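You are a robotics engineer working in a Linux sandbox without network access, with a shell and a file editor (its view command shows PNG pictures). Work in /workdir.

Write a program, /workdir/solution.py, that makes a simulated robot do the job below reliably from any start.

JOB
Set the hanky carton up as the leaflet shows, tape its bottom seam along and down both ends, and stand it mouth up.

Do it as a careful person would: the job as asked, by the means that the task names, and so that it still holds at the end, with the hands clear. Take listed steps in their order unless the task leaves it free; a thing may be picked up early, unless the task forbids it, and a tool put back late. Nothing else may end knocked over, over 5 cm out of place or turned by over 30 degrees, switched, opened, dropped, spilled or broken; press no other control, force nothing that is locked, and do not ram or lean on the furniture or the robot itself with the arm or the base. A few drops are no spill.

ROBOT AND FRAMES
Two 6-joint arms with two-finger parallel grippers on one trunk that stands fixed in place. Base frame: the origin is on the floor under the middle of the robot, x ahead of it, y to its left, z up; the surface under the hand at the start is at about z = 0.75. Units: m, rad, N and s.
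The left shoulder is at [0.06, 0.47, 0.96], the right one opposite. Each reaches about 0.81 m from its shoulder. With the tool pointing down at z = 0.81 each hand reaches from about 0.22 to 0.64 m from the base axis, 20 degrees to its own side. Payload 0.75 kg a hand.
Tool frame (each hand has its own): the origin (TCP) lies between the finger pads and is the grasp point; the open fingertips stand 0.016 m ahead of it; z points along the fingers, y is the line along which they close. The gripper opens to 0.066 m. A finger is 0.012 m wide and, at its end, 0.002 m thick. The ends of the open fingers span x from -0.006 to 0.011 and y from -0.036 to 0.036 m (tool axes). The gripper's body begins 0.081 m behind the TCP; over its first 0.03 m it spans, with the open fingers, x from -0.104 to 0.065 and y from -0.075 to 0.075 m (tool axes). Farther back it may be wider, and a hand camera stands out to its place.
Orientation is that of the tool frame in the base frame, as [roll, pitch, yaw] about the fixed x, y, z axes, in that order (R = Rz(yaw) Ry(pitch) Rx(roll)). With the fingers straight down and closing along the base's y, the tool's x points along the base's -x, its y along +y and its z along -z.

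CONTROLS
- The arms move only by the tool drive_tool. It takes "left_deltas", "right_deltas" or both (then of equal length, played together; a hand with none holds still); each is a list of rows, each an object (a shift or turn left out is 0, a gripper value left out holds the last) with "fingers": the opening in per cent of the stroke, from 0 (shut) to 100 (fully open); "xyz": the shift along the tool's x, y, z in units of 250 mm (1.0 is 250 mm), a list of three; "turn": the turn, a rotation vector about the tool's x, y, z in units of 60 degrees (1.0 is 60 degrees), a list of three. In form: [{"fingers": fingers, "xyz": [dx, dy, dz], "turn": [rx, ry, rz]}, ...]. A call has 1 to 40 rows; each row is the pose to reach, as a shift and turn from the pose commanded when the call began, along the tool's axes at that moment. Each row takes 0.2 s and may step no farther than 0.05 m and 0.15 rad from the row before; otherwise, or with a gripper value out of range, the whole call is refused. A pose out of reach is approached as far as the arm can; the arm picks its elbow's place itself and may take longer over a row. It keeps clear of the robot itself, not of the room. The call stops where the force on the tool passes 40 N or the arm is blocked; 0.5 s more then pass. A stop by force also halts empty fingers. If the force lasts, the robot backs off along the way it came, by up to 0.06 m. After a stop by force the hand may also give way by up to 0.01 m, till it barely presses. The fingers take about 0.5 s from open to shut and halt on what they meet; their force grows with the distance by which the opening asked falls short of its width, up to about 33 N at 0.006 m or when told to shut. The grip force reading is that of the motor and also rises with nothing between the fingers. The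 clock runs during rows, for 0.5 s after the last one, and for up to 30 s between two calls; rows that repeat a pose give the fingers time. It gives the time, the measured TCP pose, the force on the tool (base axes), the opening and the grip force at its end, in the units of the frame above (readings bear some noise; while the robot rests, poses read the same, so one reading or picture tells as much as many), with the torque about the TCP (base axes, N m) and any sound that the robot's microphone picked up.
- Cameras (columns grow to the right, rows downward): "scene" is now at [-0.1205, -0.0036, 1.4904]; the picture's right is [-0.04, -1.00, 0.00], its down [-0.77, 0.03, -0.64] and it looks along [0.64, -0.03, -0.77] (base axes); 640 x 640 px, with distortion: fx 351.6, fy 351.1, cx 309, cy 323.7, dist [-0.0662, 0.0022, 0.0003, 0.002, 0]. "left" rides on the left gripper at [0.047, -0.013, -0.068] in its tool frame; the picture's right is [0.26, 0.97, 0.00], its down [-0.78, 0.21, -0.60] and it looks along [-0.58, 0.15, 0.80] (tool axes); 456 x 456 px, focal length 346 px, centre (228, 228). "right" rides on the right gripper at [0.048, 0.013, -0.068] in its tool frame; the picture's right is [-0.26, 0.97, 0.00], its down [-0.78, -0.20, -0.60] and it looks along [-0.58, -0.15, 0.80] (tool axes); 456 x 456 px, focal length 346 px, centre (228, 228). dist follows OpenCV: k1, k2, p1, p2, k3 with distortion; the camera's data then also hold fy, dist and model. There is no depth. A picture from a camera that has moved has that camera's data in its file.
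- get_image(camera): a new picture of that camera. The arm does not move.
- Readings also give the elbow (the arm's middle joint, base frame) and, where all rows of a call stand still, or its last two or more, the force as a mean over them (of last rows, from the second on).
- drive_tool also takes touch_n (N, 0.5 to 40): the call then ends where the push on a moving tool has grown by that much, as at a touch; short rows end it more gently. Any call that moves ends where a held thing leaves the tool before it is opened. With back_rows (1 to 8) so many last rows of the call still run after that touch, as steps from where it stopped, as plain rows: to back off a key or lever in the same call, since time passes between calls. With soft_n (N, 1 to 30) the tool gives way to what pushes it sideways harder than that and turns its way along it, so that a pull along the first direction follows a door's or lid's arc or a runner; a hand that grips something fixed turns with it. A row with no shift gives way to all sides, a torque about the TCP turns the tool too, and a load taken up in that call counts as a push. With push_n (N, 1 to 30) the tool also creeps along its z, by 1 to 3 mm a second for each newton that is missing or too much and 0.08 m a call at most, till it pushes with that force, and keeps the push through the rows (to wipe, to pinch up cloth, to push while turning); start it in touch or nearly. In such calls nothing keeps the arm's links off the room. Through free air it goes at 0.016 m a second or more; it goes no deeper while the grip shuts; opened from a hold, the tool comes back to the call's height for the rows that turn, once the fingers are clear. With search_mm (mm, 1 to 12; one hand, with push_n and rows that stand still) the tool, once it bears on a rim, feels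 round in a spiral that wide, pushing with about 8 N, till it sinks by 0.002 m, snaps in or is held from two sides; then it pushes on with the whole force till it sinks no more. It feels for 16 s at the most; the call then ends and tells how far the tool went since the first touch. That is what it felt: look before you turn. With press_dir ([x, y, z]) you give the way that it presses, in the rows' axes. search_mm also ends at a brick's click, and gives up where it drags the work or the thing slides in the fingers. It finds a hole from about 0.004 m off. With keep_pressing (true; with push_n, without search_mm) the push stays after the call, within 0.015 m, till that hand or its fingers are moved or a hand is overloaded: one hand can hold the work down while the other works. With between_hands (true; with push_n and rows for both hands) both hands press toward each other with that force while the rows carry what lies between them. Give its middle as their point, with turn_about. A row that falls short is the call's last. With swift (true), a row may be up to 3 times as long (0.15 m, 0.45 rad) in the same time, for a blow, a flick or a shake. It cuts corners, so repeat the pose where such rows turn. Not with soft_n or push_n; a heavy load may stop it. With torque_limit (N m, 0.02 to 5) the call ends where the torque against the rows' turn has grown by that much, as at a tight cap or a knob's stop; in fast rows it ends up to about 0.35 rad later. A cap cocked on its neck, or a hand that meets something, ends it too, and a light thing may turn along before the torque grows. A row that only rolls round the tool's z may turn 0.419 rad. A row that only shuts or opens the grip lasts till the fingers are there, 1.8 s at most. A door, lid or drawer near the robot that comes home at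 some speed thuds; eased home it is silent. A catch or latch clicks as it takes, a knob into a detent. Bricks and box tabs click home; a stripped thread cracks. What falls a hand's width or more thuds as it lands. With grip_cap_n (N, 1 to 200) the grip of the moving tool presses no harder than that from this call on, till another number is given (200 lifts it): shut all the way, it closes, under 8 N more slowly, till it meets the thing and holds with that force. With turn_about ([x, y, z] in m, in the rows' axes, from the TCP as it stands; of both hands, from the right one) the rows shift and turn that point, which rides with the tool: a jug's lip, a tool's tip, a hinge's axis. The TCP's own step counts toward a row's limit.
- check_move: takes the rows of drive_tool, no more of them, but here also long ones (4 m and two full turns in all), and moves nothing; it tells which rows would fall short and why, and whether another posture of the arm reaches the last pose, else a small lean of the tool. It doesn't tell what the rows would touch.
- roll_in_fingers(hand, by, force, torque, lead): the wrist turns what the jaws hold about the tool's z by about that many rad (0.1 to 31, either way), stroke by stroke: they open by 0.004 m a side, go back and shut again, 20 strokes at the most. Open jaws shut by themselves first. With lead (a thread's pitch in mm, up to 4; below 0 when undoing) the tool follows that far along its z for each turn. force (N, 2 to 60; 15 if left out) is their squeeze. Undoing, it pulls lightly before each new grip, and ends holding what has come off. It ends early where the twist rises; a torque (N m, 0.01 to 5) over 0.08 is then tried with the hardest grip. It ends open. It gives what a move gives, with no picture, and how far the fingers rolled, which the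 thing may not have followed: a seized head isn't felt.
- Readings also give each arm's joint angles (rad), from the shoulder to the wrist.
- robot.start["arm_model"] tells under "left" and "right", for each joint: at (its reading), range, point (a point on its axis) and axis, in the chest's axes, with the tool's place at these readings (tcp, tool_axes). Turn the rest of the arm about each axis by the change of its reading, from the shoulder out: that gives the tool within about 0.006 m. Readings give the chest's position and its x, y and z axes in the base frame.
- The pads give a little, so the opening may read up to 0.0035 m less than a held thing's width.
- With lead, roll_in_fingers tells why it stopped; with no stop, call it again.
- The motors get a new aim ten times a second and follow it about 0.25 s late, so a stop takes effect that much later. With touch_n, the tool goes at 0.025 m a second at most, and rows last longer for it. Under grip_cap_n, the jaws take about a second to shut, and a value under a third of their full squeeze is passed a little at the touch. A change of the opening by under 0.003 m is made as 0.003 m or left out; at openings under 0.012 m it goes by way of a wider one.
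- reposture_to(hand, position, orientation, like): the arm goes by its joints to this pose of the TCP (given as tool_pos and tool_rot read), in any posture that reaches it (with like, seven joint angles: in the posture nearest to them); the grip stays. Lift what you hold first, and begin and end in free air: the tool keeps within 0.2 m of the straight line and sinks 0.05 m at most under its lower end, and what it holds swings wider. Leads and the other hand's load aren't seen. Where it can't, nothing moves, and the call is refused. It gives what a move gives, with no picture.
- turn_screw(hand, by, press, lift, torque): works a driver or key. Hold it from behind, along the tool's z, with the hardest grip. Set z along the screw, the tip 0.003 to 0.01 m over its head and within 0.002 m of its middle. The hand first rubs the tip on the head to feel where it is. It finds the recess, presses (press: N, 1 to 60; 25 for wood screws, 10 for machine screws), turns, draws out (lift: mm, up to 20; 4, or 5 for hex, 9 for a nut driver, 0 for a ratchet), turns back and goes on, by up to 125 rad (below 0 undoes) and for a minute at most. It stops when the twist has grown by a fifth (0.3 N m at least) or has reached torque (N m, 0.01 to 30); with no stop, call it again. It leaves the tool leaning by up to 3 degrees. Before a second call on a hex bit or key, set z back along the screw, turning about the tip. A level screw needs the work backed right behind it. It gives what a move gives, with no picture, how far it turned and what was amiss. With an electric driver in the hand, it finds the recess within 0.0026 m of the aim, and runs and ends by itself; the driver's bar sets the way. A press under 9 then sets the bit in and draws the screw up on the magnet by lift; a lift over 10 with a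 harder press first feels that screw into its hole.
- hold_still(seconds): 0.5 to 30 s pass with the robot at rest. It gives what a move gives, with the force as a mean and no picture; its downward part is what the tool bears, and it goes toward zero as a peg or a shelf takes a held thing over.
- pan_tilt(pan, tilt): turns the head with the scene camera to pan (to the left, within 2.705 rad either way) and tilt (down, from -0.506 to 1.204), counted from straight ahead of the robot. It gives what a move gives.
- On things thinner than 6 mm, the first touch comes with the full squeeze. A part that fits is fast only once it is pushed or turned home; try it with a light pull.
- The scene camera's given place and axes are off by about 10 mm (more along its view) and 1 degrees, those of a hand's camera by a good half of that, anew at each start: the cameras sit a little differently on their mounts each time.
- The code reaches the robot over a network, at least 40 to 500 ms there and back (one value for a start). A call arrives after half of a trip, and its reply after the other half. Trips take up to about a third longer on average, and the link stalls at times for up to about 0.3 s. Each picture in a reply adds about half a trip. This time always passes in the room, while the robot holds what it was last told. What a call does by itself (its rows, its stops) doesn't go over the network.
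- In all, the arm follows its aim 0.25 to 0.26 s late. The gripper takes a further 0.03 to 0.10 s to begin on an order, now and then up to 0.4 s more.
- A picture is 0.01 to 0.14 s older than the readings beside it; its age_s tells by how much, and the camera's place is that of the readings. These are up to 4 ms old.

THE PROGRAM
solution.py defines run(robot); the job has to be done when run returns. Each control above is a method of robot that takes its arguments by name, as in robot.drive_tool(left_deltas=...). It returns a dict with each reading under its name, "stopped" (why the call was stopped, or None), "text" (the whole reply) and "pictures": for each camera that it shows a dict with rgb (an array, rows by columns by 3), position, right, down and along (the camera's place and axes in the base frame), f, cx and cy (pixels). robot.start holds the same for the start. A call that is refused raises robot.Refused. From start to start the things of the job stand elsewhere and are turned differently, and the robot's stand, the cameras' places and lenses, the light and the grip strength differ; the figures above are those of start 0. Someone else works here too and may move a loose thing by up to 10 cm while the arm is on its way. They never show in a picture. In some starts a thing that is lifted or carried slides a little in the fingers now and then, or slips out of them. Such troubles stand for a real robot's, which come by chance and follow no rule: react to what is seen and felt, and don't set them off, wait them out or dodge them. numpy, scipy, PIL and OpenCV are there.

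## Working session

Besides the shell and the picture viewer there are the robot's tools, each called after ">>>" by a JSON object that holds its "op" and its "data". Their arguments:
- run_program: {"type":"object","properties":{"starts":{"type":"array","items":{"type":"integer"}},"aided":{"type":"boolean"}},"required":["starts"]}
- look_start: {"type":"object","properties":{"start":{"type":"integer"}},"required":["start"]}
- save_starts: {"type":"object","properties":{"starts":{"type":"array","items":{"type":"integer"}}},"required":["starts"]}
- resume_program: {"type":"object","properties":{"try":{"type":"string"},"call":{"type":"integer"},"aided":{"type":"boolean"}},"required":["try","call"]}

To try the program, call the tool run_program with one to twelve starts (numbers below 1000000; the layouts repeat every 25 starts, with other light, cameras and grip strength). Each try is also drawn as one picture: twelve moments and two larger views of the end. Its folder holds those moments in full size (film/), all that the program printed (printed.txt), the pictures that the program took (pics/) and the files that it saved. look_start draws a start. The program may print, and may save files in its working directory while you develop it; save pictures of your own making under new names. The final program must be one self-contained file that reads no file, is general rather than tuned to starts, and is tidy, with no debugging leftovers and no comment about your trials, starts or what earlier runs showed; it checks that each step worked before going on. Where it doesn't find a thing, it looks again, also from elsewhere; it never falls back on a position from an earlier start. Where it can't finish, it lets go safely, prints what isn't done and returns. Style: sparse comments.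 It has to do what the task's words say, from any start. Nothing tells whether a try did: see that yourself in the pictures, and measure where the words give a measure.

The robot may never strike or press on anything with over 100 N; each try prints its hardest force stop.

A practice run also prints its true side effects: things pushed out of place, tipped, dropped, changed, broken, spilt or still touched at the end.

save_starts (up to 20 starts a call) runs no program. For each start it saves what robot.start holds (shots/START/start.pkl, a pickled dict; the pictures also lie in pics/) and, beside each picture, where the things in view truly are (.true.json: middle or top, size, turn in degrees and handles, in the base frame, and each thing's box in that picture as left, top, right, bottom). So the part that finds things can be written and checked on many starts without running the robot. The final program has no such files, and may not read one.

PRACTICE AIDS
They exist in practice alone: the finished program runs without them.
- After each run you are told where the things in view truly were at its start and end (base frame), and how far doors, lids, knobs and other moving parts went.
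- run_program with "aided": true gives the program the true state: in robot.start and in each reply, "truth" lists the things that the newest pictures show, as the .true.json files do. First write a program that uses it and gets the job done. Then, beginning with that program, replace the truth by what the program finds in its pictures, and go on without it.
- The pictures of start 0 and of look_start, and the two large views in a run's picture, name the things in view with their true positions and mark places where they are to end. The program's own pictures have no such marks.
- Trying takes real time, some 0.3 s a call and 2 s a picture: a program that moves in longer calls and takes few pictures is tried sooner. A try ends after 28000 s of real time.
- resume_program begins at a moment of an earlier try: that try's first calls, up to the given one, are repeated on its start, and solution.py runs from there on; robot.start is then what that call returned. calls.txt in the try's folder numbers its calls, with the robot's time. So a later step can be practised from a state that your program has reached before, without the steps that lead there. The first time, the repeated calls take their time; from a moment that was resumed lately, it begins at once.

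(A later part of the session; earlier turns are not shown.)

```bash
cd /workdir && for r in 007 015 023 024 025 026 027; do echo "=== $r"; grep -E 'lB|rB' runs/${r}_start6/log.txt | head -14 | cut -c1-200; done; cat src/e12.py | head -70
```

```text
=== 007
     A bB=0 fB=0 lB=0 bT=0 lT=0 bW=178.0 lW=2.0 [0.473, 0.078, 0.751] -95.0 0 [0.46, -0.061, 0.76]
     A bB=0 fB=0 lB=0 bT=-0 fT=1 lT=-0 bW=178.0 lW=2.0 rW=2.0 [0.469, 0.077, 0.768] -95.0 2 [0.456, -0.062, 0.781]
     A bB=0 fB=0 lB=0 bT=-0 fT=1 lT=-0 bW=178.0 lW=2.0 rW=2.0 [0.473, 0.08, 0.769] -95.0 7 [0.461, -0.059, 0.781]
     A bB=0 fB=0 lB=0 bT=-0 fT=1 lT=-0 bW=170.5 lW=9.5 rW=9.5 [0.481, 0.08, 0.769] -96.0 7 [0.469, -0.059, 0.79]
     A bB=0 fB=0 lB=0 bT=-1 fT=2 lT=-1 bW=161.9 lW=18.1 rW=18.1 [0.486, 0.08, 0.765] -96.0 6 [0.474, -0.057, 0.799]
     A bB=0 fB=0 lB=0 rB=-0 bT=-1 fT=3 lT=-1 bW=162.1 lW=17.9 rW=17.9 [0.491, 0.081, 0.764] -96.0 6 [0.48, -0.056, 0.798]
     A bB=0 fB=0 lB=0 rB=-0 bT=-1 fT=3 lT=-1 bW=162.8 lW=17.2 rW=17.2 [0.497, 0.082, 0.763] -96.0 6 [0.486, -0.054, 0.796]
     A bB=0 fB=0 lB=0 rB=0 bT=-1 fT=1 lT=-1 bW=175.0 lW=5.0 rW=5.0 [0.499, 0.084, 0.758] -95.0 3 [0.486, -0.055, 0.766]
     A bB=0 fB=0 lB=0 rB=0 bT=-1 fT=1 lT=-1 bW=177.1 lW=2.9 rW=2.9 [0.499, 0.085, 0.751] -95.0 0 [0.486, -0.055, 0.762]
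=== 015
     A lB=5 lW=124.9 [0.473, -0.059, 0.765] -97.0 0 [0.482, 0.021, 0.882]
     A lB=2 lW=134.8 [0.338, -0.059, 0.971] -113.0 88 [0.467, -0.014, 0.933]
     A bB=-6 fB=-2 lB=10 rB=13 lW=109.4 [0.219, -0.044, 0.872] -115.0 88 [0.361, -0.059, 0.876]
     A bB=-7 fB=-6 lB=12 rB=20 fT=-5 lW=113.6 [0.223, -0.058, 0.872] -118.0 88 [0.366, -0.07, 0.875]
     A bB=-6 fB=-13 lB=6 rB=33 bT=5 fT=-11 lW=114.5 [0.229, -0.065, 0.872] -119.0 89 [0.371, -0.076, 0.875]
     A bB=-12 fB=-4 rB=28 lW=102.6 [0.22, -0.089, 0.869] -107.0 73 [0.355, -0.104, 0.912]
     A bB=-4 fB=-18 lB=4 rB=38 lW=116.7 [0.226, -0.071, 0.875] -120.0 90 [0.369, -0.081, 0.875]
     A bB=-5 fB=-17 rB=37 lW=115.7 [0.232, -0.067, 0.874] -123.0 89 [0.373, -0.087, 0.878]
     A bB=-11 fB=-6 rB=20 lW=99.3 [0.223, -0.152, 0.94] -131.0 77 [0.342, -0.226, 0.973]
=== 023
69 109s m l[390 123 979] e[1 2 -1] F[-3 3 -1] r[436 -105 980] e[4 -5 -0] F[-2 -2 1] W=74 lB=6 rB=6 [330 -6 875] -64/90
70 110s m l[392 109 978] e[1 -1 1] F[-4 2 0] r[431 -89 978] e[1 0 1] F[-3 -2 0] W=56 lB=4 rB=3 [318 -16 875] -39/90
71 111s m l[394 96 974] e[0 -2 4] F[-4 4 4] r[431 -80 970] e[4 -4 1] F[-2 -4 2] W=49 lB=3 rB=4 [313 -15 875] -34/90
72 113s m l[395 86 967] e[-0 -3 9] F[-5 5 10] r[434 -75 960] e[8 -7 2] F[-1 -5 2] W=43 bB=-3 fB=-3 lB=6 rB=6 bT=-3 [314 -10 875] -31/90
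73 114s m l[397 78 962] e[1 -6 18] F[-6 6 19] r[420 -60 942] e[-5 2 -3] F[-3 -4 0] W=32 bB=-4 fB=-6 lB=8 rB=2 bT=-6 fT=-2 [318 4 875] -25/90
74 115s m l[397 75 958] e[1 -8 27] F[-11 9 30] r[422 -59 937] e[-3 4 6] F[-4 -6 5] W=30 bB=-5 fB=-8 lB=11 bT=-8 fT=-2 [318 5 875] -25/90
75 116s m l[398 77 956] e[0 0 0] F[-1 1 1] r[425 -58 937] e[0 0 0] F[0 -0 2] W=31 bB=-5 fB=-8 lB=10 fT=-4 [321 4 875] -24/90
76 118s m l[397 78 951] e[3 -16 39] F[-0 -0 27] r[425 -70 919] e[-2 3 6] F[0 -0 1] W=32 bB=-5 fB=-8 lB=10 bT=-2 [321 1 875] -24/90
78 119s m l[398 84 951] e[2 2 10] F[-2 2 22] r[425 -65 930] e[1 -4 -11] F[-2 -1 -1] W=37 bB=-5 fB=-7 lB=11 [320 -1 876] -27/91
79 120s m l[390 111 958] e[-2 6 -39] F[3 -2 -0] r[428 -84 988] e[-1 -1 -10] F[1 -1 -2] W=57 bB=-3 lB=3 [334 -17 875] -25/87
80 122s wait W=57 bB=-3 lB=3 [334 -17 875] -25/87
=== 024
62 106s m r[474 -112 980] e[-3 -1 0] F[-3 -3 0] W=84 rB=2 [338 0 877] -79/91
63 107s m r[479 -102 979] e[6 -9 0] F[-4 -6 1] W=71 rB=9 [339 34 876] -79/90
64 108s m r[473 -80 972] e[3 -5 -0] F[-6 -8 1] W=54 bB=-3 rB=9 bT=3 [355 69 875] -75/90
65 109s m r[458 -55 959] e[-10 9 1] F[-4 -4 -0] W=37 rB=3 bT=3 [376 104 876] -74/91
86 135s m l[445 151 938] e[2 -1 7] F[-4 3 6] W=71 lB=2 bT=2 [348 47 875] -77/90
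87 136s m l[446 151 935] e[3 -4 14] F[-4 3 16] W=71 lB=4 bT=4 fT=-2 [351 48 875] -77/90
88 137s m l[445 154 933] e[4 -7 21] F[-3 2 27] W=71 lB=7 bT=5 fT=-3 [351 50 877] -77/90
90 141s wait W=71 lB=7 bT=5 fT=-3 [352 50 877] -77/90
=== 025
65 106s m l[458 106 992] e[6 7 0] F[-3 5 1] W=86 lB=9 [330 3 879] -92/91
66 107s m l[457 89 989] e[5 4 2] F[-4 5 1] W=97 lB=20 [332 -26 879] -92/91
67 108s m l[455 77 981] e[8 6 5] F[-4 9 4] W=98 lB=32 bT=4 [333 -29 875] -91/90
68 109s m l[452 69 975] e[13 7 13] F[-2 9 12] W=97 bB=-4 lB=46 bT=3 [332 -29 875] -91/90
69 111s m l[416 49 934] e[-14 -9 -7] F[-1 3 5] W=93 fB=-6 lB=106 fT=5 [324 -13 875] -90/90
70 112s m l[419 52 926] e[-12 -9 -4] F[-3 1 2] W=93 lB=117 fT=5 [324 -13 875] -90/90
71 113s m l[424 62 918] e[-6 -4 -2] F[-3 1 2] W=88 lB=128 [325 -1 875] -90/90
72 114s m l[426 64 916] e[-5 -8 6] F[-3 -1 7] W=86 lB=131 [325 4 875] -91/90
74 118s wait W=86 lB=131 [325 5 875] -91/90
75 119s m l[438 76 984] e[8 5 -18] F[4 -3 -1] W=87 lB=76 [325 4 875] -91/90
76 120s g r[469 -31 982] e[-1 1 0] F[1 1 1] w30 W=87 lB=76 [325 4 875] -91/90
77 122s m r[471 -101 1015] e[0 1 -17] F[5 3 0] W=87 lB=76 [325 4 875] -91/90
79 124s m l[469 42 1032] e[0 8 4] F[-5 3 -2] W=87 lB=76 [325 4 875] -91/90
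81 126s m l[470 33 979] e[1 -1 1] F[-1 1 1] W=87 lB=76 [325 4 875] -91/90
=== 026
72 114s m l[403 68 916] e[-5 -4 -10] F[1 -4 1] W=86 fB=-4 lB=129 [317 9 875] -91/90
73 115s m l[403 79 926] e[-1 -0 6] F[-4 1 2] W=86 lB=129 [320 10 875] -91/90
74 116s m l[405 80 925] e[2 -3 10] F[-4 1 7] W=86 lB=132 [321 11 875] -92/90
75 116s m l[406 83 921] e[2 -4 9] F[-3 -1 9] W=86 lB=140 [321 14 875] -93/90
76 117s m l[406 88 916] e[2 -5 6] F[2 -5 13] W=85 fB=-3 lB=146 [321 18 875] -93/90
79 120s wait W=85 fB=-3 lB=147 [321 18 875] -93/90
80 122s m l[403 85 972] e[-0 8 -30] F[5 -4 -2] W=87 lB=100 [321 9 877] -92/91
81 126s wait W=87 lB=99 [321 9 877] -92/91
82 137s wait W=87 lB=99 [321 9 878] -92/91
=== 027
65 106s m l[458 107 993] e[5 6 0] F[-3 4 1] W=86 lB=7 [330 6 875] -92/90
66 107s m l[459 92 987] e[8 7 1] F[-2 6 1] W=86 lB=20 [333 2 876] -92/90
67 108s m l[456 78 979] e[8 6 6] F[-0 4 3] W=86 lB=40 [332 2 876] -92/90
68 110s m l[445 69 960] e[12 5 11] F[2 2 7] W=87 fB=-2 lB=74 fT=4 [325 2 875] -91/90
69 111s m l[408 62 926] e[-12 -8 -2] F[-4 2 2] W=88 lB=118 [321 2 875] -90/90
70 112s m l[416 76 922] e[-0 -4 6] F[-3 1 6] W=86 lB=133 [325 11 875] -93/90
71 113s m l[417 80 920] e[0 -5 9] F[-4 1 9] W=86 lB=140 [326 13 875] -94/90
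72 116s wait W=85 lB=143 [326 14 875] -94/90
73 117s m l[417 69 1031] e[1 1 -2] F[0 -0 -2] W=87 lB=94 [326 7 877] -93/91
74 118s g r[471 -33 980] e[1 -0 -2] F[1 1 0] w30 W=87 lB=93 [324 7 875] -93/90
75 120s m r[468 -155 1051] e[1 -2 1] F[3 2 0] W=87 lB=93 [324 7 875] -93/90
76 121s m l[472 56 1026] e[1 3 -2] F[-4 3 -1] W=87 lB=93 [324 7 875] -93/90
78 123s m l[469 32 975] e[-0 -1 -3] F[3 -2 0] W=87 lB=93 [324 7 875] -93/90
79 124s g l[469 32 975] e[-0 -0 -3] F[2 -1 1] w2 W=87 lB=93 [321 7 876] -93/90
def run(robot):
    b=Bot(robot); b.verbose=False
    b.pic('scene')
    C,u,v=box(b)
    ps=np.radians(35); z=v*np.cos(ps)+u*np.sin(ps); R=frame(z,x=-u)
    P=np.array(b.T['hanky carton back wall']['centre'])-0.105*v-0.035*u
    swing(b,{'left':([b.cmd['left'][0]+0.08*Z-0.04*u,P-0.07*z-0.08*u+0.05*Z,P-0.07*z],R),'right':([b.cmd['right'][0]+0.08*u+0.1*Z],b.cmd['right'][1])},0.05)
    track(b,{'left':[(P-0.06*z,R)]})
    b.pic('left')
    track(b,{'left':[(P,R)]},passes=2); b.pic('left'); b.pic('scene')
    b.grip('left',0); angles(b)
    track(b,{'left':[(P+0.05*Z,R)]}); angles(b)
    D=np.array([0.42,0,0.875]); Y=rz(np.radians(-80)-np.arctan2(u[1],u[0])); way=[]
    for a in (15,30,45,60,75,90):
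        Q=rot(rvec(Y)*a/90)@rot(-u*np.radians(a)); c=C+(D-C)*a/90; c[2]=0.75+0.07*np.cos(np.radians(a))+0.125*np.sin(np.radians(a))+0.03
        way.append((c+Q@(P-C),Q@R))
    swing(b,{'left':([w[0]+0.02*Z for w in way],way[-1][1])}); track(b,{'left':way[-1:]},passes=1); angles(b); b.pic('scene')
    p,R=way[-1]
    track(b,{'left':[(p-0.03*Z,R)]},step=0.01); angles(b)
    b.grip('left',0.04); angles(b)
    free(b,{'left':[(p-0.06*R[:,2],R)]}); b.pic('scene'); angles(b)
    C,u,v=box(b)
    H=lambda s: C+s*0.105*u+0.052*Z
    def tool(s,a,e,r=0.055):
        a=np.radians(a); e=np.radians(e); R=frame(-s*u*np.cos(e)-Z*np.sin(e),x=s*u*np.sin(e)-Z*np.cos(e))
        return H(s)+r*(Z*np.cos(a)-s*u*np.sin(a))-0.016*R[:,2],R
    both=lambda fn:{h:fn(SIDE[h]) for h in HANDS}
    free(b,both(lambda s:[(H(s)+s*0.07*u+0.12*Z,tool(s,0,30)[1]),tool(s,-20,30)]),0.06,passes=2); b.pic('scene'); angles(b)
    for a,e in ((0,30),(15,30),(30,35),(45,40),(60,45),(75,50),(90,55)):
        track(b,both(lambda s:[tool(s,a,e)])); angles(b)
    b.pic('scene')
    free(b,both(lambda s:[tool(s,60,50),tool(s,10,50)])); b.pic('scene'); angles(b)
```

```bash
cd /workdir && grep -E '^(5[89]|6[0-9]|7[0-2]) ' runs/023_start6/log.txt | cut -c1-200; grep -n -A22 'def fold_short' runs/023_start6/solution.py; grep -n -B2 -A25 -- '-- fold_short' runs/053_start10/log.txt runs/049_start10/log.txt runs/048_start6/log.txt | grep -E 'lB|rB' | cut -d- -f2- | cut -c1-170 | head -50
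```

```text
58 97s sw l[473 49 1021] e[-1 2 -1] F[-5 3 -3] w2 W=84  [336 9 901] -80/87
60 99s m l[475 47 1000] e[1 1 3] F[0 0 2] W=82  [337 10 883] -79/88
61 100s m l[478 47 990] e[3 0 8] F[0 1 7] W=81  [339 5 878] -79/90
62 101s g l[475 46 982] e[0 -0 0] F[0 0 1] w30 W=81  [339 7 875] -79/90
63 102s m l[473 46 1030] e[-1 -0 -12] F[-4 3 -2] W=81  [339 7 875] -79/90
65 106s sw l[383 159 988] e[1 -0 4] F[-0 -0 1] w55 r[440 -138 989] e[0 0 6] F[0 -1 1] w55 W=81  [339 7 875] -79/90
67 108s m l[386 138 980] e[-0 1 1] F[-3 3 -0] r[434 -115 981] e[-1 1 1] F[-3 -2 -0] W=81  [339 8 875] -78/90
69 109s m l[390 123 979] e[1 2 -1] F[-3 3 -1] r[436 -105 980] e[4 -5 -0] F[-2 -2 1] W=74 lB=6 rB=6 [330 -6 875] -64/90
70 110s m l[392 109 978] e[1 -1 1] F[-4 2 0] r[431 -89 978] e[1 0 1] F[-3 -2 0] W=56 lB=4 rB=3 [318 -16 875] -39/90
71 111s m l[394 96 974] e[0 -2 4] F[-4 4 4] r[431 -80 970] e[4 -4 1] F[-2 -4 2] W=49 lB=3 rB=4 [313 -15 875] -34/90
72 113s m l[395 86 967] e[-0 -3 9] F[-5 5 10] r[434 -75 960] e[8 -7 2] F[-1 -5 2] W=43 bB=-3 fB=-3 lB=6 rB=6 bT=-3 [314 -10 875] -31/90
476:def fold_short(rig, place, u):
477-    def hands(angle, lean, r=0.042):
478-        a, e, poses = rad(angle), rad(lean), {}
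479-        for h in HANDS:
480-            out = SIDE[h] * u
481-            hinge = place + out * (LONG / 2 + 0.003) + Z * (FLAP + HIGH - 0.003)
482-            poses[h] = tool(hinge + r * (Z * np.cos(a) - out * np.sin(a)), frame(-out * np.cos(e) - Z * np.sin(e), -Z), (0.004, 0, TIP))
483-        return poses
484-
485-    start = hands(-35, 30, 0.055)
486-    rig.swing(start, 0.055, {h: [start[h][0] + SIDE[h] * 0.02 * u + 0.09 * Z] for h in HANDS})
487-    rig.move(hands(-12, 30), passes=1)
488-    rig.look('scene')
489-    for angle, lean in ((10, 30), (25, 32), (45, 36), (65, 40), (85, 45), (105, 50), (120, 52), (135, 52)):
490-        rig.move(hands(angle, lean), step=0.01)
491-    rig.look('scene')
492-    rig.move(hands(90, 50))
493-    rig.move(hands(20, 45, 0.06))
494-
495-RESUME=(51, b'\x80\x04\x95}\x16\x00\x00\x00\x00\x00\x00(}\x94(\x8c\x04left\x94\x8c\x16numpy._core.multiarray\x94\x8c\x0c_reconstruct\x94\x93\x94\x8c\x05numpy\x94\x8c\x07ndarray\x94\x93\x94K\x00\x85\x94C\x01b\x94\x87\x94R\x94(K\x01K\x0c\x85\x94h\x05\x8c\x05dtype\x94\x93\x94\x8c\x02f8\x94\x89\x88\x87\x94R\x94(K\x03\x8c\x01<\x94NNNJ\xff\xff\xff\xffJ\xff\xff\xff\xffK\x00t\x94b\x89C`$\xe4\xdb\x0b\xd8\xd3h?H\x14=\x91\x9a\xe8n?B\x13\xe3\x8d\x90\xf5z\xbf\xb7\xbd\xd9\x06\xf9\x93B\xbf\xe2\xc2\xd3m\x1f\'\x81?\xf7\xf6n\xfd\xa6\xc9t?x\x14\xd9\xde\xc6\x85\xa3?XL\xba\xeb\x11kd?+\xf0\x90v\xa5\xeal\xbfw\xd1\x86\xb9=P\xb7\xbfM\xde,P\x88\xc1\xa1\xbf\x16,\x02O\xdc%\x93?\x94t\x94b\x8c\x05right\x94h\x04h\x07K\x00\x85\x94h\t\x87\x94R\x94(K\x01K\x0c\x85\x94h\x11\x89C`3\x87\x1fK\x12\xe1o?\xebs\x9a\xc6\xb4[v?C58\xd6\xc0\xd5t\xbf\x14?\xd6\xcf\xcd\x95{?Ti\xd8\'2d\x90\xbf]\xee\xc4>sg\x87\xbf\xf2\x93\x19\x1c\x1d\x82k\xbf\xd0\xcc\xc9\xcb5\x83V?\xce\x98\x9a\xef\x86_u\xbf\xab\x05\xc7\x14?\xde\x89\xbf|\xab\x18e\xb2L\x93?+]T\n\x1a\r\xa6\xbf\x94t\x94b\x8c\x05scene\x94h\x04h\x07K\x00\x85\x94h\t\x87\x94R\x94(K\x01K\x06\x85\x94h\x11\x89C0\xee4\x05\xfcy\xb7v\xbf\xa5\xa0\xdbyk\xa2Y\xbf\xb0IKQ\xe1\xf7t\xbfl\xd3\x1eS\x8e\xa7\x92?\x03\x08\xb7t\xf5\x16S\xbfvI\xc2\x1dL\xd6\x93?\x94t\x94bu}\x94(h\x01h\x04h\x07K\x00\x85\x94h\t\x87\x94R\x94(K\x01K\x03\x85\x94h\x0e\x8c\x02f8\x94\x89\x88\x87\x94R\x94(K\x03h\x12NNNJ\xff\xff\xff\xffJ\xff\xff\xff\xffK\x00t\x94b\x89C\x18}W\x82|cY\xdb?\xcb+\x81CO\x88\xd6?3\xe5\xee\x9d\xc7\x1e\xf2?\x94t\x94bh\x04h\x07K\x00\x85\x94h\t\x87\x94R\x94(K\x01K\x03K\x03\x86\x94h+\x89CHX\x16\xc1\'5\x16\xef\xbf\x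83\xbc\xb4\xc93\xbb\xc7?\xe8J\xba\x8e(\xf0\xc2?[0\x0c?\x9a\xd8\xbc?m\xcb\x10\xf8T\x1b\xed?\x1d,7\x97\xb1\x98\xd9\xbf\xb0\xe6a\\\x90\xb7\xca\xbfW|\xccK\x8a\xcc\xd7\xbf\x16P\xb6\xee\xd0\xf1\xec\xbf\x94t\x94b\x86\x94h\x16h\x04h\x07K\x00\x85\x94h\t\x87\x94R\x94(K\x01K\x03\x85\x94h+\x89C\x18Y\xc8\xaf@V\xe0\xdb?%\xca\x87\x89\xa8e\xd6\xbf\x97!\xbbF\xc7\x0e\xf2?\x94t\x94bh\x04h\x07K\x00\x85\x94h\t\x87\x94R\x94(K\x01K\x03K\x03\x86\x94h+\x89CH\xef\x8c\x9c-\xdf\xfc\xee\xbff\xeb\xbd\xe8\x86\xc0\xc3\xbf\xd0I\xa1\xb3l\x19\xc9?\xce\x90n\x00\x92\x94\xb4\xbf>.R\xda\xf1\xfa\xed?\x8e\x15\xf9\xbb\x13\xc7\xd5?\x82P\xc3\xd5{<\xce\xbf\x8b-H]s\x14\xd4?\xa5\x02\xc6K\xccm\xed\xbf\x94t\x94b\x86\x94u}\x94(h\x01h\x04h\x07K\x00\x85\x94h\t\x87\x94R\x94(K\x01K\x03\x85\x94h+\x89C\x18B\x1d8\r\x82\xc2\xdb?\x07\xae@\x98\x1a\xa6\xd6?\x18\xde\x16\x9b\x1e\r\xf2?\x94t\x94bh\x04h\x07K\x00\x85\x94h\t\x87\x94R\x94(K\x01K\x03K\x03\x86\x94h+\x89CHP\xfa\x85\xc9\xb6\xd6\xee\xbfu\xe5C\x83~\xa1\xc8?\xab\xfc*?\xdf\xae\xc7?\xac\xc2\x80f\xd0\xdf\xbf?6\xc8\xfeo\xbf\xfc\xed?\xc1m\x96\xcf\xad\xde\xd4\xbf \xcfB\xba\xb39\xce\xbf\xaaK\x8c\x80Z\xa3\xd2\xbf\xe9\x05\xa1\xc6n\xaa\xed\xbf\x94t\x94b\x86\x94h\x16h\x04h\x07K\x00\x85\x94h\t\x87\x94R\x94(K\x01K\x03\x85\x94h+\x89C\x18B\x1d8\r\x82\xc2\xdb?\x07\xae@\x98\x1a\xa6\xd6\xbf\x18\xde\x16\x9b\x1e\r\xf2?\x94t\x94bh\x04h\x07K\x00\x85\x94h\t\x87\x94R\x94(K\x01K\x03K\x03\x86\x94h+\x89CHP\xfa\x85\xc9\xb6\xd6\xee\xbfu\xe5C\x83~\xa1\xc8\xbf\xab\xfc*?\xdf\xae\xc7?\xac\xc2\x80f\xd0\xdf\xbf\xbf6\xc8\xfeo\xbf\xfc\xed?\xc1m\x96\xcf\xad\xde\xd4? \xcfB\xba\xb39\xce\xbf\xaaK\x8c\x80Z\xa3\xd2?\xe9\x05\xa1\xc6n\xaa\xed\xbf\x94t\x94b\x86\x94u}\x94(\x8c\x04left\x94h\x04h\x07K\x00\x85\x94h\t\x87\x94R\x94(K\x01K\x06\x85\x94h+\x89C0\x00\x00\x00\x00\x00\x00\x00\x00\x00\x00\x00\x00\x00\x00\x00\x00\x00\x00\x00\x00\x00\x00\x00\x00\x00\x00\x00\x00\x00\x00\x00\x00\x00\x00\x00\x00\x00\x00\x00\x00\x00\x00\x00\x00\x00\x00\x00\x00\x94t\x94b\x8c\x05right\x94h\x04h\x07K\x00\x85\x94h\t\x87\x94R\x94(K\x01K\x06\x85\x94h+\x89C0\x00\x00\x00\x00\x00\x00\x00\x00\x00\x00\x00\x00\x00\x00\x00\x00\x00\x00\x00\x00\x00\x00\x00\x00\x00\x00\x00\x00\x00\x00\x00\x00\x00\x00\x00\x00\x00\x00\x00\x00\x00\x00\x00\x00\x00\x00\x00\x00\x94t\x94bu}\x94\x8c\x02_q\x94}\x94(h_h\x04h\x07K\x00\x85\x94h\t\x87\x94R\x94(K\x01K\x06\x85\x94h+\x89C0\x89A`\xe5\xd0"\xbb?{\x14\xaeG\xe1z\xa4\xbf\xb2\x9d\xef\xa7\xc6K\xf7?D\x8bl\xe7\xfb\xa9\xd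9?P\x8d\x97n\x12\x83\xf8?y\xe9&1\x08\xac\x9c\xbf\x94t\x94bhfh\x04h\x07K\x00\x85\x94h\t\x87\x94R\x94(K\x01K\x06\x85\x94h+\x89C0\xe7\xfb\xa9\xf1\xd2M\xc2?\x1b/\xdd$\x06\x81\xa5\xbf\xf0\xa7\xc6K7\x89\xf7?\xcb\xa1E\xb6\xf3\xfd\xd4?o\x12\x83\xc0\xca\xa1\xf7?y\xe9&1\x08\xac\x9c?\x94t\x94bus}\x94(\x8c\x0chanky carton\x94}\x94(\x8c\x04name\x94\x8c\x0chanky carton\x94\x8c\x06centre\x94]\x94(G?\xdd\x1e\xb8Q\xeb\x85\x1fG?\x84z\xe1G\xae\x14{G?\xe8\x081&\xe9x\xd5e\x8c\x04size\x94]\x94(G?\xca\xe1G\xae\x14z\xe1G?\xbc(\xf5\xc2\x8f\\)G?h\x93t\xbcj~\xfae\x8c\x03yaw\x94G\xc0X@\x00\x00\x00\x00\x00\x8c\x04tilt\x94K\x00\x8c\nfoot_top_z\x94]\x94(G?\xe8\x00\x00\x00\x00\x00\x00G?\xe8\x18\x93t\xbcj\x7feu\x8c\rblue tape gun\x94}\x94(h\x7f\x8c\rblue tape gun\x94h\x81]\x94(G?\xdd\xd2\xf1\xa9\xfb\xe7mG\xbf\xd6\x87+\x02\x0cI\xbaG?\xe8\xed\x91hr\xb0!eh\x83]\x94(G?\xd3\xa5\xe3S\xf7\xce\xd9G?\xc0\x00\x00\x00\x00\x00\x00G?\xad\xb2-\x0eV\x04\x19eh\x85G@ \x00\x00\x00\x00\x00\x00h\x86K\x00h\x87]\x94(G?\xe8\x00\x00\x00\x00\x00\x00G?\xe9\xdb"\xd0\xe5`Be\x8c\x07handles\x94]\x94]\x94(G?\xd8\x10bM\xd2\xf1\xaaG\xbf\xd8\x83\x12n\x97\x8dPG?\xe8\xed\x91hr\xb0!eau\x8c\nmarker pen\x94}\x94(h\x7f\x8c\nmarker pen\x94h\x81]\x94(G?\xe3\\(\xf5\xc2\x8f\\G?\xd8\x00\x00\x00\x00\x00\x00G?\xe8I\xba^5?}eh\x83]\x94(G?\xc1G\xae\x14z\xe1HG?\x94z\xe1G\xae\x14{G?\x92n\x97\x8dO\xdf;eh\x85G@\x1c\x00\x00\x00\x00\x00\x00h\x86K\x00h\x87]\x94(G?\xe8\x00\x00\x00\x00\x00\x00G?\xe8\x93t\xbcj~\xfaeu\x8c\rnew tape roll\x94}\x94(h\x7f\x8c\rnew tape roll\x94h\x81]\x94(G?\xe3\\(\xf5\xc2\x8f\\G?\xdd\xc2\x8f\\(\xf5\xc3G?\xe8\xc4\x9b\xa5\xe3S\xf8eh\x83]\x94(G?\xba^5?|\xed\x91G?\xba^5?|\xed\x91G?\xa8\x93t\xbcj~\xfaeh\x85G\xc0V\x80\x00\x00\x00\x00\x00h\x86K\x00h\x87]\x94(G?\xe8\x00\x00\x00\x00\x00\x00G?\xe9\x897K\xc6\xa7\xf0eu\x8c\x1dhanky carton left bottom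 flap\x94}\x94(h\x7f\x8c\x1dhanky carton left bottom flap\x94h\x81]\x94(G?\xd8Q\xeb\x85\x1e\xb8RG?\xbf;dZ\x1c\xac\x08G?\xeaV\x04\x18\x93t\xbceh\x8f]\x94]\x94(G?\xd6\x97\x8dO\xdf;dG?\xbf\xbev\xc8\xb49XG?\xeb\n=p\xa3\xd7\nea\x8c\x05moves\x94\x8c\x05turns\x94\x8c\x04axis\x94]\x94(G\xbf\x84z\xe1G\xae\x14{G\xbf\xae\xb8Q\xeb\x85\x1e\xb8G?\xf0\x00\x00\x00\x00\x00\x00e\x8c\x05pivot\x94]\x94(G?\xda\x8f\\(\xf5\xc2\x8fG?\xbe5?|\xed\x91hG?\xeaV\x04\x18\x93t\xbce\x8c\x03now\x94G\x80\x00\x00\x00\x00\x00\x00\x00\x8c\tshut_open\x94]\x94(G@V\x80\x00\x00\x00\x00\x00G\x00\x00\x00\x00\x00\x00\x00\x00eu\x8c\x16hanky carton left wall\x94}\x94(h\x7f\x8c\x16hanky carton left wall\x94h\x81]\x94(G?\xdd\xe3S\xf7\xce\xd9\x17G?\xbc\xac\x081&\xe9yG?\xeaV\x04\x18\x93t\xbceh\xa4\x8c\x05turns\x94h\xa6]\x94(G\xbf\xef\xae\x14z\xe1G\xaeG?\xbe\xb8Q\xeb\x85\x1e\xb8G\x00\x00\x00\x00\x00\x00\x00\x00eh\xa8]\x94(G?\xdd\xd2\xf1\xa9\xfb\xe7mG?\xbb"\xd0\xe5`A\x89G?\xec\x93t\xbcj~\xfaeh\xaaG@U\xa0\x00\x00\x00\x00\x00h\xab]\x94(G@V\x80\x00\x00\x00\x00\x00G\x00\x00\x00\x00\x00\x00\x00\x00eu\x8c\x1dhanky carton back bottom flap\x94}\x94(h\x7f\x8c\x1dhanky carton back bottom flap\x94h\x81]\x94(G?\xd7K\xc6\xa7\xef\x9d\xb2G?\x88\x93t\xbcj~\xfaG?\xec\x9b\xa5\xe3S\xf7\xcfeh\x8f]\x94]\x94(G?\xd5O\xdf;dZ\x1dG\xbf\x92n\x97\x8dO\xdf;G?\xec\x9b\xa5\xe3S\xf7\xcfeah\xa4\x8c\x05turns\x94h\xa6]\x94(G\xbf\xbe\xb8Q\xeb\x85\x1e\xb8G\xbf\xef\xae\x14z\xe1G\xaeG\x00\x00\x00\x00\x00\x00\x00\x00eh\xa8]\x94(G?\xd9\x897K\xc6\xa7\xf0G?\x80bM\xd2\xf1\xa9\xfcG?\xec\x9b\xa5\xe3S\xf7\xcfeh\xaaG\x00\x00\x00\x00\x00\x00\x00\x00h\xab]\x94(G@V\x80\x00\x00\x00\x00\x00G\x00\x00\x00\x00\x00\x00\x00\x00eu\x8c\x1ehanky carton front bottom flap\x94}\x94(\x8c\x04name\x94\x8c\x1ehanky carton front bottom flap\x94\x8c\x06centre\x94]\x94(G?\xd7\\(\xf5\xc2\x8f\\G?\x95\x81\x06$\xdd/\x1bG?\xe8\x10bM\xd2\xf1\xaae\x8c\x07handles\x94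]\x94]\x94(G?\xd5\xe3S\xf7\xce\xd9\x17G?\xad/\x1a\x9f\xbev\xc9G?\xe8\x10bM\xd2\xf1\xaaea\x8c\x05moves\x94\x8c\x05turns\x94\x8c\x04axis\x94]\x94(G?\xbe\xb8Q\xeb\x85\x1e\xb8G?\xef\xae\x14z\xe1G\xaeG\x00\x00\x00\x00\x00\x00\x00\x00e\x8c\x05pivot\x94]\x94(G?\xd9\x99\x99\x99\x99\x99\x9aG?\x90bM\xd2\xf1\xa9\xfcG?\xe8\x081&\xe9x\xd5e\x8c\x03now\x94G?\xb9\x99\x99\x99\x99\x99\x9a\x8c\tshut_open\x94]\x94(G@V\x80\x00\x00\x00\x00\x00G\x00\x00\x00\x00\x00\x00\x00\x00eu\x8c\x16hanky carton back wall\x94}\x94(h\x7f\x8c\x16hanky carton back wall\x94h\x81]\x94(G?\xdd\x0eV\x04\x18\x93uG?`bM\xd2\xf1\xa9\xfcG?\xec\x9b\xa5\xe3S\xf7\xcfeh\xa4\x8c\x05turns\x94h\xa6]\x94(G\xbf\xef\xae\x14z\xe1G\xaeG?\xbe\xb8Q\xeb\x85\x1e\xb8G\x00\x00\x00\x00\x00\x00\x00\x00eh\xa8]\x94(G?\xdc9X\x10bM\xd3G\xbf\xba^5?|\xed\x91G?\xec\x93t\xbcj~\xfaeh\xaaG@W`\x00\x00\x00\x00\x00h\xab]\x94(G@V\x80\x00\x00\x00\x00\x00G\x00\x00\x00\x00\x00\x00\x00\x00eu\x8c\x1ahanky carton left top flap\x94}\x94(h\x7f\x8c\x1ahanky carton left top flap\x94h\x81]\x94(G?\xe1\xb2-\x0eV\x04\x19G?\xba\x1c\xac\x081&\xe9G?\xeaV\x04\x18\x93t\xbceh\x8f]\x94]\x94(G?\xe2\x8f\\(\xf5\xc2\x8fG?\xb9\x16\x87+\x02\x0cJG?\xeaV\x04\x18\x93t\xbceah\xa4\x8c\x05turns\x94h\xa6]\x94(G?\x84z\xe1G\xae\x14{G?\xae\xb8Q\xeb\x85\x1e\xb8G\xbf\xf0\x00\x00\x00\x00\x00\x00eh\xa8]\x94(G?\xe0\x93t\xbcj~\xfaG?\xbb"\xd0\xe5`A\x89G?\xeaV\x04\x18\x93t\xbceh\xaaG\x00\x00\x00\x00\x00\x00\x00\x00h\xab]\x94(G@V\x80\x00\x00\x00\x00\x00G\x00\x00\x00\x00\x00\x00\x00\x00eu\x8c\x1ahanky carton back top flap\x94}\x94(h\x7f\x8c\x1ahanky carton back top flap\x94h\x81]\x94(G?\xe1`A\x897K\xc7G\xbf\x82n\x97\x8dO\xdf;G?\xec\x9b\xa5\xe3S\xf7\xcfeh\x8f]\x94]\x94(G?\xe2=p\xa3\xd7\n=G\xbf\x88\x93t\xbcj~\xfaG?\xec\x9b\xa5\xe3S\xf7\xcfeah\xa4\x8c\x05turns\x94h\xa6]\x94(G?\xbe\xb8Q\xeb\x85\x1e\xb8G?\xef\xae\x14z\xe1G\xaeG\x00\x00\x00\x00\x00\x00\x00\x00eh\xa8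]\x94(G?\xe0A\x897K\xc6\xa8G\xbftz\xe1G\xae\x14{G?\xec\x9b\xa5\xe3S\xf7\xcfeh\xaaG\x00\x00\x00\x00\x00\x00\x00\x00h\xab]\x94(G@V\x80\x00\x00\x00\x00\x00G\x00\x00\x00\x00\x00\x00\x00\x00eu\x8c\x0ecarton leaflet\x94}\x94(h\xc1\x8c\x0ecarton leaflet\x94h\xc3]\x94(G?\xe9x\xd4\xfd\xf3\xb6FG?\xba\x9f\xbev\xc8\xb49G?\xecA\x897K\xc6\xa8e\x8c\x04size\x94]\x94(G?\xda\xe1G\xae\x14z\xe1G?\xc8\xb49X\x10bNG?\xd0\xf5\xc2\x8f\\(\xf6e\x8c\x03yaw\x94G\xc0R@\x00\x00\x00\x00\x00\x8c\x04tilt\x94K\x00\x8c\nfoot_top_z\x94]\x94(G?\xe8\x00\x00\x00\x00\x00\x00G?\xf0=p\xa3\xd7\n=eu\x8c\x1bhanky carton front top flap\x94}\x94(h\xc1\x8c\x1bhanky carton front top flap\x94h\xc3]\x94(G?\xe1hr\xb0 \xc4\x9cG\xbfPbM\xd2\xf1\xa9\xfcG?\xe8\x10bM\xd2\xf1\xaaeh\xc5]\x94]\x94(G?\xe2E\xa1\xca\xc0\x83\x12G\xbfpbM\xd2\xf1\xa9\xfcG?\xe8\x10bM\xd2\xf1\xaaeah\xc8\x8c\x05turns\x94h\xca]\x94(G\xbf\xbe\xb8Q\xeb\x85\x1e\xb8G\xbf\xef\xae\x14z\xe1G\xaeG\x00\x00\x00\x00\x00\x00\x00\x00eh\xcc]\x94(G?\xe0I\xba^5?}G?pbM\xd2\xf1\xa9\xfcG?\xe8\x081&\xe9x\xd5eh\xceG?\xd3333333h\xcf]\x94(G@V\x80\x00\x00\x00\x00\x00G\x00\x00\x00\x00\x00\x00\x00\x00eu\x8c\x17hanky carton right wall\x94}\x94(\x8c\x04name\x94\x8c\x17hanky carton right wall\x94\x8c\x06centre\x94]\x94(G?\xdcI\xba^5?}G\xbf\xb9\x99\x99\x99\x99\x99\x9aG?\xeaV\x04\x18\x93t\xbce\x8c\x05moves\x94\x8c\x05turns\x94\x8c\x04axis\x94]\x94(G\xbf\xef\xae\x14z\xe1G\xaeG?\xbe\xb8Q\xeb\x85\x1e\xb8G\x00\x00\x00\x00\x00\x00\x00\x00e\x8c\x05pivot\x94]\x94(G?\xdcI\xba^5?}G\xbf\xb8\x10bM\xd2\xf1\xaaG?\xe8\x18\x93t\xbcj\x7fe\x8c\x03now\x94G@U\xa0\x00\x00\x00\x00\x00\x8c\tshut_open\x94]\x94(G@V\x80\x00\x00\x00\x00\x00G\x00\x00\x00\x00\x00\x00\x00\x00eu\x8c\x1bhanky carton right top flap\x94}\x94(h\x7f\x8c\x1bhanky carton right top flap\x94h\x81]\x94(G?\xe0\xe5`A\x897LG\xbf\xbc(\xf5\xc2\x8f\\)G?\xeaV\x04\x18\x93t\xbceh\x8f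]\x94]\x94(G?\xe1\xc2\x8f\\(\xf5\xc3G\xbf\xbc\xed\x91hr\xb0!G?\xeaV\x04\x18\x93t\xbceah\xa4\x8c\x05turns\x94h\xa6]\x94(G\xbf\x84z\xe1G\xae\x14{G\xbf\xae\xb8Q\xeb\x85\x1e\xb8G?\xf0\x00\x00\x00\x00\x00\x00eh\xa8]\x94(G?\xdf\x8dO\xdf;dZG\xbf\xbb"\xd0\xe5`A\x89G?\xeaV\x04\x18\x93t\xbceh\xaaG?\xb9\x99\x99\x99\x99\x99\x9ah\xab]\x94(G@V\x80\x00\x00\x00\x00\x00G\x00\x00\x00\x00\x00\x00\x00\x00eu\x8c\x1ehanky carton right bottom flap\x94}\x94(h\x7f\x8c\x1ehanky carton right bottom flap\x94h\x81]\x94(G?\xd6\xb8Q\xeb\x85\x1e\xb8G\xbf\xb7\n=p\xa3\xd7\nG?\xeaV\x04\x18\x93t\xbceh\x8f]\x94]\x94(G?\xd4\xfd\xf3\xb6E\xa1\xcbG\xbf\xb5\xc2\x8f\\(\xf5\xc3G?\xe9\x99\x99\x99\x99\x99\x9aeah\xa4\x8c\x05turns\x94h\xa6]\x94(G?\x84z\xe1G\xae\x14{G?\xae\xb8Q\xeb\x85\x1e\xb8G\xbf\xf0\x00\x00\x00\x00\x00\x00eh\xa8]\x94(G?\xd9\x06$\xdd/\x1a\xa0G\xbf\xb8\x10bM\xd2\xf1\xaaG?\xeaV\x04\x18\x93t\xbceh\xaaG\x80\x00\x00\x00\x00\x00\x00\x00h\xab]\x94(G@V\x80\x00\x00\x00\x00\x00G\x00\x00\x00\x00\x00\x00\x00\x00eu\x8c%flat cup carton first short base flap\x94}\x94(\x8c\x04name\x94\x8c%flat cup carton first short base flap\x94\x8c\x06centre\x94]\x94(G?\xea\x0cI\xba^5?G\xbf\xd7\xbev\xc8\xb49XG?\xe9&\xe9x\xd4\xfd\xf4e\x8c\x07handles\x94]\x94]\x94(G?\xe8\xfd\xf3\xb6E\xa1\xcbG\xbf\xd7\xdf;dZ\x1c\xacG?\xe9&\xe9x\xd4\xfd\xf4ea\x8c\x05moves\x94\x8c\x05turns\x94\x8c\x04axis\x94]\x94(G?\xa9\x99\x99\x99\x99\x99\x9aG\xbf\xf0\x00\x00\x00\x00\x00\x00G\x00\x00\x00\x00\x00\x00\x00\x00e\x8c\x05pivot\x94]\x94(G?\xeb333333G\xbf\xd2\x8f\\(\xf5\xc2\x8fG?\xe9\x1e\xb8Q\xeb\x85\x1fe\x8c\x03now\x94G?\xb9\x99\x99\x99\x99\x99\x9a\x8c\tshut_open\x94]\x94(G@V\x80\x00\x00\x00\x00\x00G\x00\x00\x00\x00\x00\x00\x00\x00eu\x8c%flat tea carton first short base flap\x94}\x94(j&\x01\x00\x00\x8c%flat tea carton first short base flap\x94j(\x01\x00\x00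]\x94(G?\xea-\x0eV\x04\x18\x93G\xbf\xd7\xdf;dZ\x1c\xacG?\xe8\xc4\x9b\xa5\xe3S\xf8ej*\x01\x00\x00]\x94]\x94(G?\xe9\x1e\xb8Q\xeb\x85\x1fG\xbf\xd8\x10bM\xd2\xf1\xaaG?\xe8\xc4\x9b\xa5\xe3S\xf8eaj-\x01\x00\x00\x8c\x05turns\x94j/\x01\x00\x00]\x94(G?\xb9\x99\x99\x99\x99\x99\x9aG\xbf\xf0\x00\x00\x00\x00\x00\x00G\x00\x00\x00\x00\x00\x00\x00\x00ej1\x01\x00\x00]\x94(G?\xeb;dZ\x1c\xac\x08G\xbf\xd2~\xf9\xdb"\xd0\xe5G?\xe8\xb49X\x10bNej3\x01\x00\x00G?\xb9\x99\x99\x99\x99\x99\x9aj4\x01\x00\x00]\x94(G@V\x80\x00\x00\x00\x00\x00G\x00\x00\x00\x00\x00\x00\x00\x00euu}\x94(h_h\x04h\x07K\x00\x85\x94h\t\x87\x94R\x94(K\x01K\x03\x85\x94h+\x89C\x18\x00\x00\x00\x00\x00\x00\x00\x00\x00\x00\x00\x00\x00\x00\x00\x00\x00\x00\x00\x00\x00\x00\x00\x00\x94t\x94bhfh\x04h\x07K\x00\x85\x94h\t\x87\x94R\x94(K\x01K\x03\x85\x94h+\x89C\x18\x00\x00\x00\x00\x00\x00\x00\x00\x00\x00\x00\x00\x00\x00\x00\x00\x00\x00\x00\x00\x00\x00\x00\x00\x94t\x94but\x94.')
496-
497-
498-import pickle, builtins, sys
16-80 116s m l[452 110 992] e[3 6 -1] F[-2 4 0] r[474 -31 975] e[-0 2 -7] F[4 1 -0] W=87 bB=-2 lB=7 [330 5 880] -92/91
17-81 117s m l[454 95 988] e[6 6 2] F[-2 6 1] r[473 -32 980] e[-1 1 -2] F[-1 -3 -4] W=92 bB=-3 lB=20 [329 -9 883] -91/91
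18-82 118s m l[451 79 978] e[6 5 5] F[-1 4 3] r[475 -32 981] e[0 1 -1] F[6 3 -3] W=93 bB=-5 lB=41 [334 -14 877] -91/88
19-83 119s m l[441 69 958] e[5 3 8] F[-0 3 6] r[470 -28 978] e[-5 4 -4] F[4 5 -4] W=87 bB=-4 lB=73 [325 0 879] -89/90
20-84 120s m l[414 64 931] e[-9 -8 3] F[-2 0 3] r[474 -30 981] e[-0 2 -1] F[-1 1 -6] W=87 bB=-4 fB=-4 lB=113 [332 3 881] -92/90
21-85 121s m l[412 79 927] e[-2 -6 8] F[-2 -3 8] r[475 -31 982] e[1 2 0] F[4 8 -5] W=86 bB=-4 lB=130 [334 8 881] -93/89
22-86 122s m l[417 87 924] e[2 -6 7] F[-1 -5 10] r[473 -31 982] e[-1 2 -0] F[0 8 -8] W=85 bB=-3 fB=-4 lB=142 [335 17 880] -96/89
23-87 123s m l[419 90 924] e[5 -4 9] F[0 -7 14] r[472 -30 982] e[-3 3 -0] F[-3 8 -11] W=85 bB=-4 fB=-3 lB=143 [334 24 880] -98/89
24-88 124s m l[413 74 921] e[-1 2 -8] F[5 -2 1] r[482 -37 987] e[8 -5 5] F[-1 -1 -3] W=86 bB=-5 lB=142 [344 1 879] -92/86
25-89 126s m l[417 71 1033] e[-2 1 1] F[0 -1 -1] W=87 bB=-4 lB=93 [344 -5 881] -91/87
26-90 127s g r[482 -36 989] e[7 -4 7] F[1 0 -1] w30 W=87 lB=86 [349 -9 875] -91/90
27-91 129s m r[480 -157 1058] e[2 -1 -0] F[5 2 0] W=87 lB=86 [349 -9 875] -91/90
28-92 129s see box [420 -13 875] -92 v[-0. -0. -1.] W=87 lB=86 
30-93 130s m l[498 47 1028] e[1 3 -0] F[-5 3 -2] W=87 lB=86 [349 -9 875] -91/90
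31-94 131s m l[497 24 980] e[0 -0 2] F[2 -1 2] W=87 lB=86 [349 -9 875] -91/90
32-95 132s g l[499 24 978] e[2 0 0] F[5 -2 8] w2 W=87 lB=86 [351 -9 879] -91/91
34-96 134s sw r[459 -168 991] e[-0 1 2] F[1 -0 1] w0 W=87 lB=86 [351 -9 879] -91/91
35-97 135s m r[463 -144 993] e[-1 1 0] F[-3 -2 -0] W=87 lB=86 [351 -9 879] -91/91
36-98 136s m r[464 -128 993] e[5 -6 0] F[-3 -4 0] l[497 24 979] e[1 -0 1] F[-4 6 1] W=87 bB=-3 lB=86 rB=13 [350 -9 877] -91/91
37-99 137s m r[465 -111 987] e[5 -5 1] F[-3 -5 1] l[497 24 979] e[1 -0 1] F[6 2 7] W=87 bB=-3 lB=86 rB=30 [350 -9 877] -91/91
38-100 138s m r[463 -95 976] e[5 -3 3] F[-2 -5 3] l[495 23 979] e[-1 -1 1] F[-5 6 1] W=87 bB=-3 lB=81 rB=50 [348 -8 876] -92/90
39-101 139s m r[453 -84 953] e[3 -1 4] F[-1 -3 3] l[494 22 979] e[-2 -2 1] F[1 2 4] W=88 bB=-3 lB=80 rB=79 bT=-2 fT=2 [347 -8 875] -93/90
40-102 140s m r[432 -83 930] e[-4 5 2] F[-4 -2 4] l[496 21 979] e[-1 -3 1] F[3 -2 6] W=92 bB=-3 lB=80 rB=106 [348 -21 875] -93/90
41-103 141s m r[432 -103 925] e[5 -3 6] F[-4 -4 6] l[497 23 978] e[1 -1 0] F[7 -7 10] W=92 bB=-4 lB=80 rB=129 [350 -21 875] -91/90
42-104 142s m r[431 -113 922] e[5 -5 5] F[-2 -2 9] l[496 25 978] e[-0 0 0] F[-2 -4 3] W=93 bB=-4 lB=80 rB=151 [350 -24 875] -91/90
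43-105 143s m r[432 -114 923] e[6 -4 7] F[-2 0 12] l[496 25 978] e[0 0 -0] F[6 -10 8] W=93 bB=-4 lB=80 rB=155 [350 -25 875] -90/90
44-106 144s m r[431 -94 927] e[4 -7 -2] F[6 0 3] l[497 28 979] e[1 3 1] F[-2 2 3] W=93 bB=-3 lB=80 rB=120 [351 -20 875] -91/90
45-107 146s m r[431 -85 1030] e[-1 1 -2] F[1 1 -3] W=89 bB=-3 lB=80 rB=82 [352 -9 876] -91/90
47-109 149s m l[425 -3 979] e[-1 -1 1] F[0 -2 4] W=87 bB=-3 lB=80 rB=82 [366 -140 876] -39/90
48-110 151s g l[425 -3 979] e[-1 -1 1] F[1 -2 0] w30 W=87 lB=80 rB=82 [365 -141 875] -39/90
49-111 153s m l[331 74 1054] e[-1 1 4] F[3 -4 1] W=87 lB=80 rB=82 [365 -141 875] -39/90
50-112 153s see box [411 -86 875] -40 v[-0. -0. -1.] W=87 lB=80 rB=82 
52-113 155s sw l[460 35 1050] e[-1 1 2] F[-4 3 -1] w0 r[345 -211 1052] e[-0 -1 3] F[4 2 -0] w0 W=87 lB=80 rB=82 [365 -141 875] -39/90
53-115 157s m l[468 -2 995] e[-0 -1 1] F[-4 4 -1] r[348 -173 990] e[-1 -1 -4] F[-3 -2 -0] W=87 lB=80 rB=82 [365 -141 875] -39/90
54-116 158s m l[448 -23 995] e[-6 -4 1] F[-2 6 -1] r[366 -153 997] e[3 1 3] F[-4 -4 1] W=88 bB=7 fB=5 lB=80 rB=82 [365 -140 876] -40/90
55-117 159s m l[449 -28 991] e[6 4 -0] F[-1 8 2] r[378 -140 991] e[3 0 -0] F[-6 -6 1] W=90 bB=16 fB=17 lB=81 rB=82 [371 -135 875] -42/90
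56-118 160s m l[457 -24 985] e[24 19 2] F[2 11 8] r[386 -131 986] e[2 -2 3] F[-10 -11 11] W=90 bB=19 fB=21 lB=81 rB=82 bT=8 fT=-6 [377 -129 875] -43/90
57-119 161s m l[467 -17 979] e[41 35 9] F[6 12 12] r[388 -123 967] e[-3 -3 -3] F[-12 -14 11] W=90 bB=21 fB=22 lB=82 rB=82 bT=18 fT=-15 [385 -119 873] -43/90
58-120 163s m l[446 34 1032] e[-3 -1 1] F[4 -4 -0] r[353 -210 1034] e[0 1 3] F[4 2 1] W=88 bB=4 fB=8 lB=80 rB=82 bT=4 [381 -51 886] -41/72
54-80 121s m l[462 108 992] e[5 6 -0] F[-4 4 0] W=88 lB=7 [329 2 876] -92/90
55-81 122s m l[462 93 988] e[6 7 2] F[-3 4 1] W=88 lB=21 [330 -2 876] -92/90
56-82 123s m l[461 78 979] e[10 5 6] F[-1 5 4] W=88 lB=41 [330 -2 876] -92/90
57-83 124s m l[442 68 954] e[5 3 4] F[-0 3 4] W=87 lB=83 bT=-3 fT=4 [327 -1 876] -90/90
58-84 126s m l[417 65 930] e[-7 -6 2] F[-3 1 2] W=87 lB=117 [327 4 876] -92/90
59-85 127s m l[413 81 924] e[-1 -4 5] F[-3 1 5] W=86 lB=134 [326 12 875] -93/90
60-86 128s m l[415 89 924] e[3 -5 8] F[0 -2 6] W=86 lB=138 [325 24 875] -96/90
61-87 129s m l[417 93 924] e[6 -3 9] F[0 -4 9] W=86 lB=139 fT=3 [324 33 875] -99/90
62-88 131s wait W=86 lB=139 fT=3 [324 33 875] -99/90
63-89 133s m l[420 72 1031] e[0 2 -1] F[1 0 -2] W=87 lB=92 bT=3 [325 8 881] -93/92
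64-90 134s g r[470 -33 978] e[-0 -1 -4] F[-2 -2 -0] w30 W=87 lB=91 [321 8 875] -93/90
```

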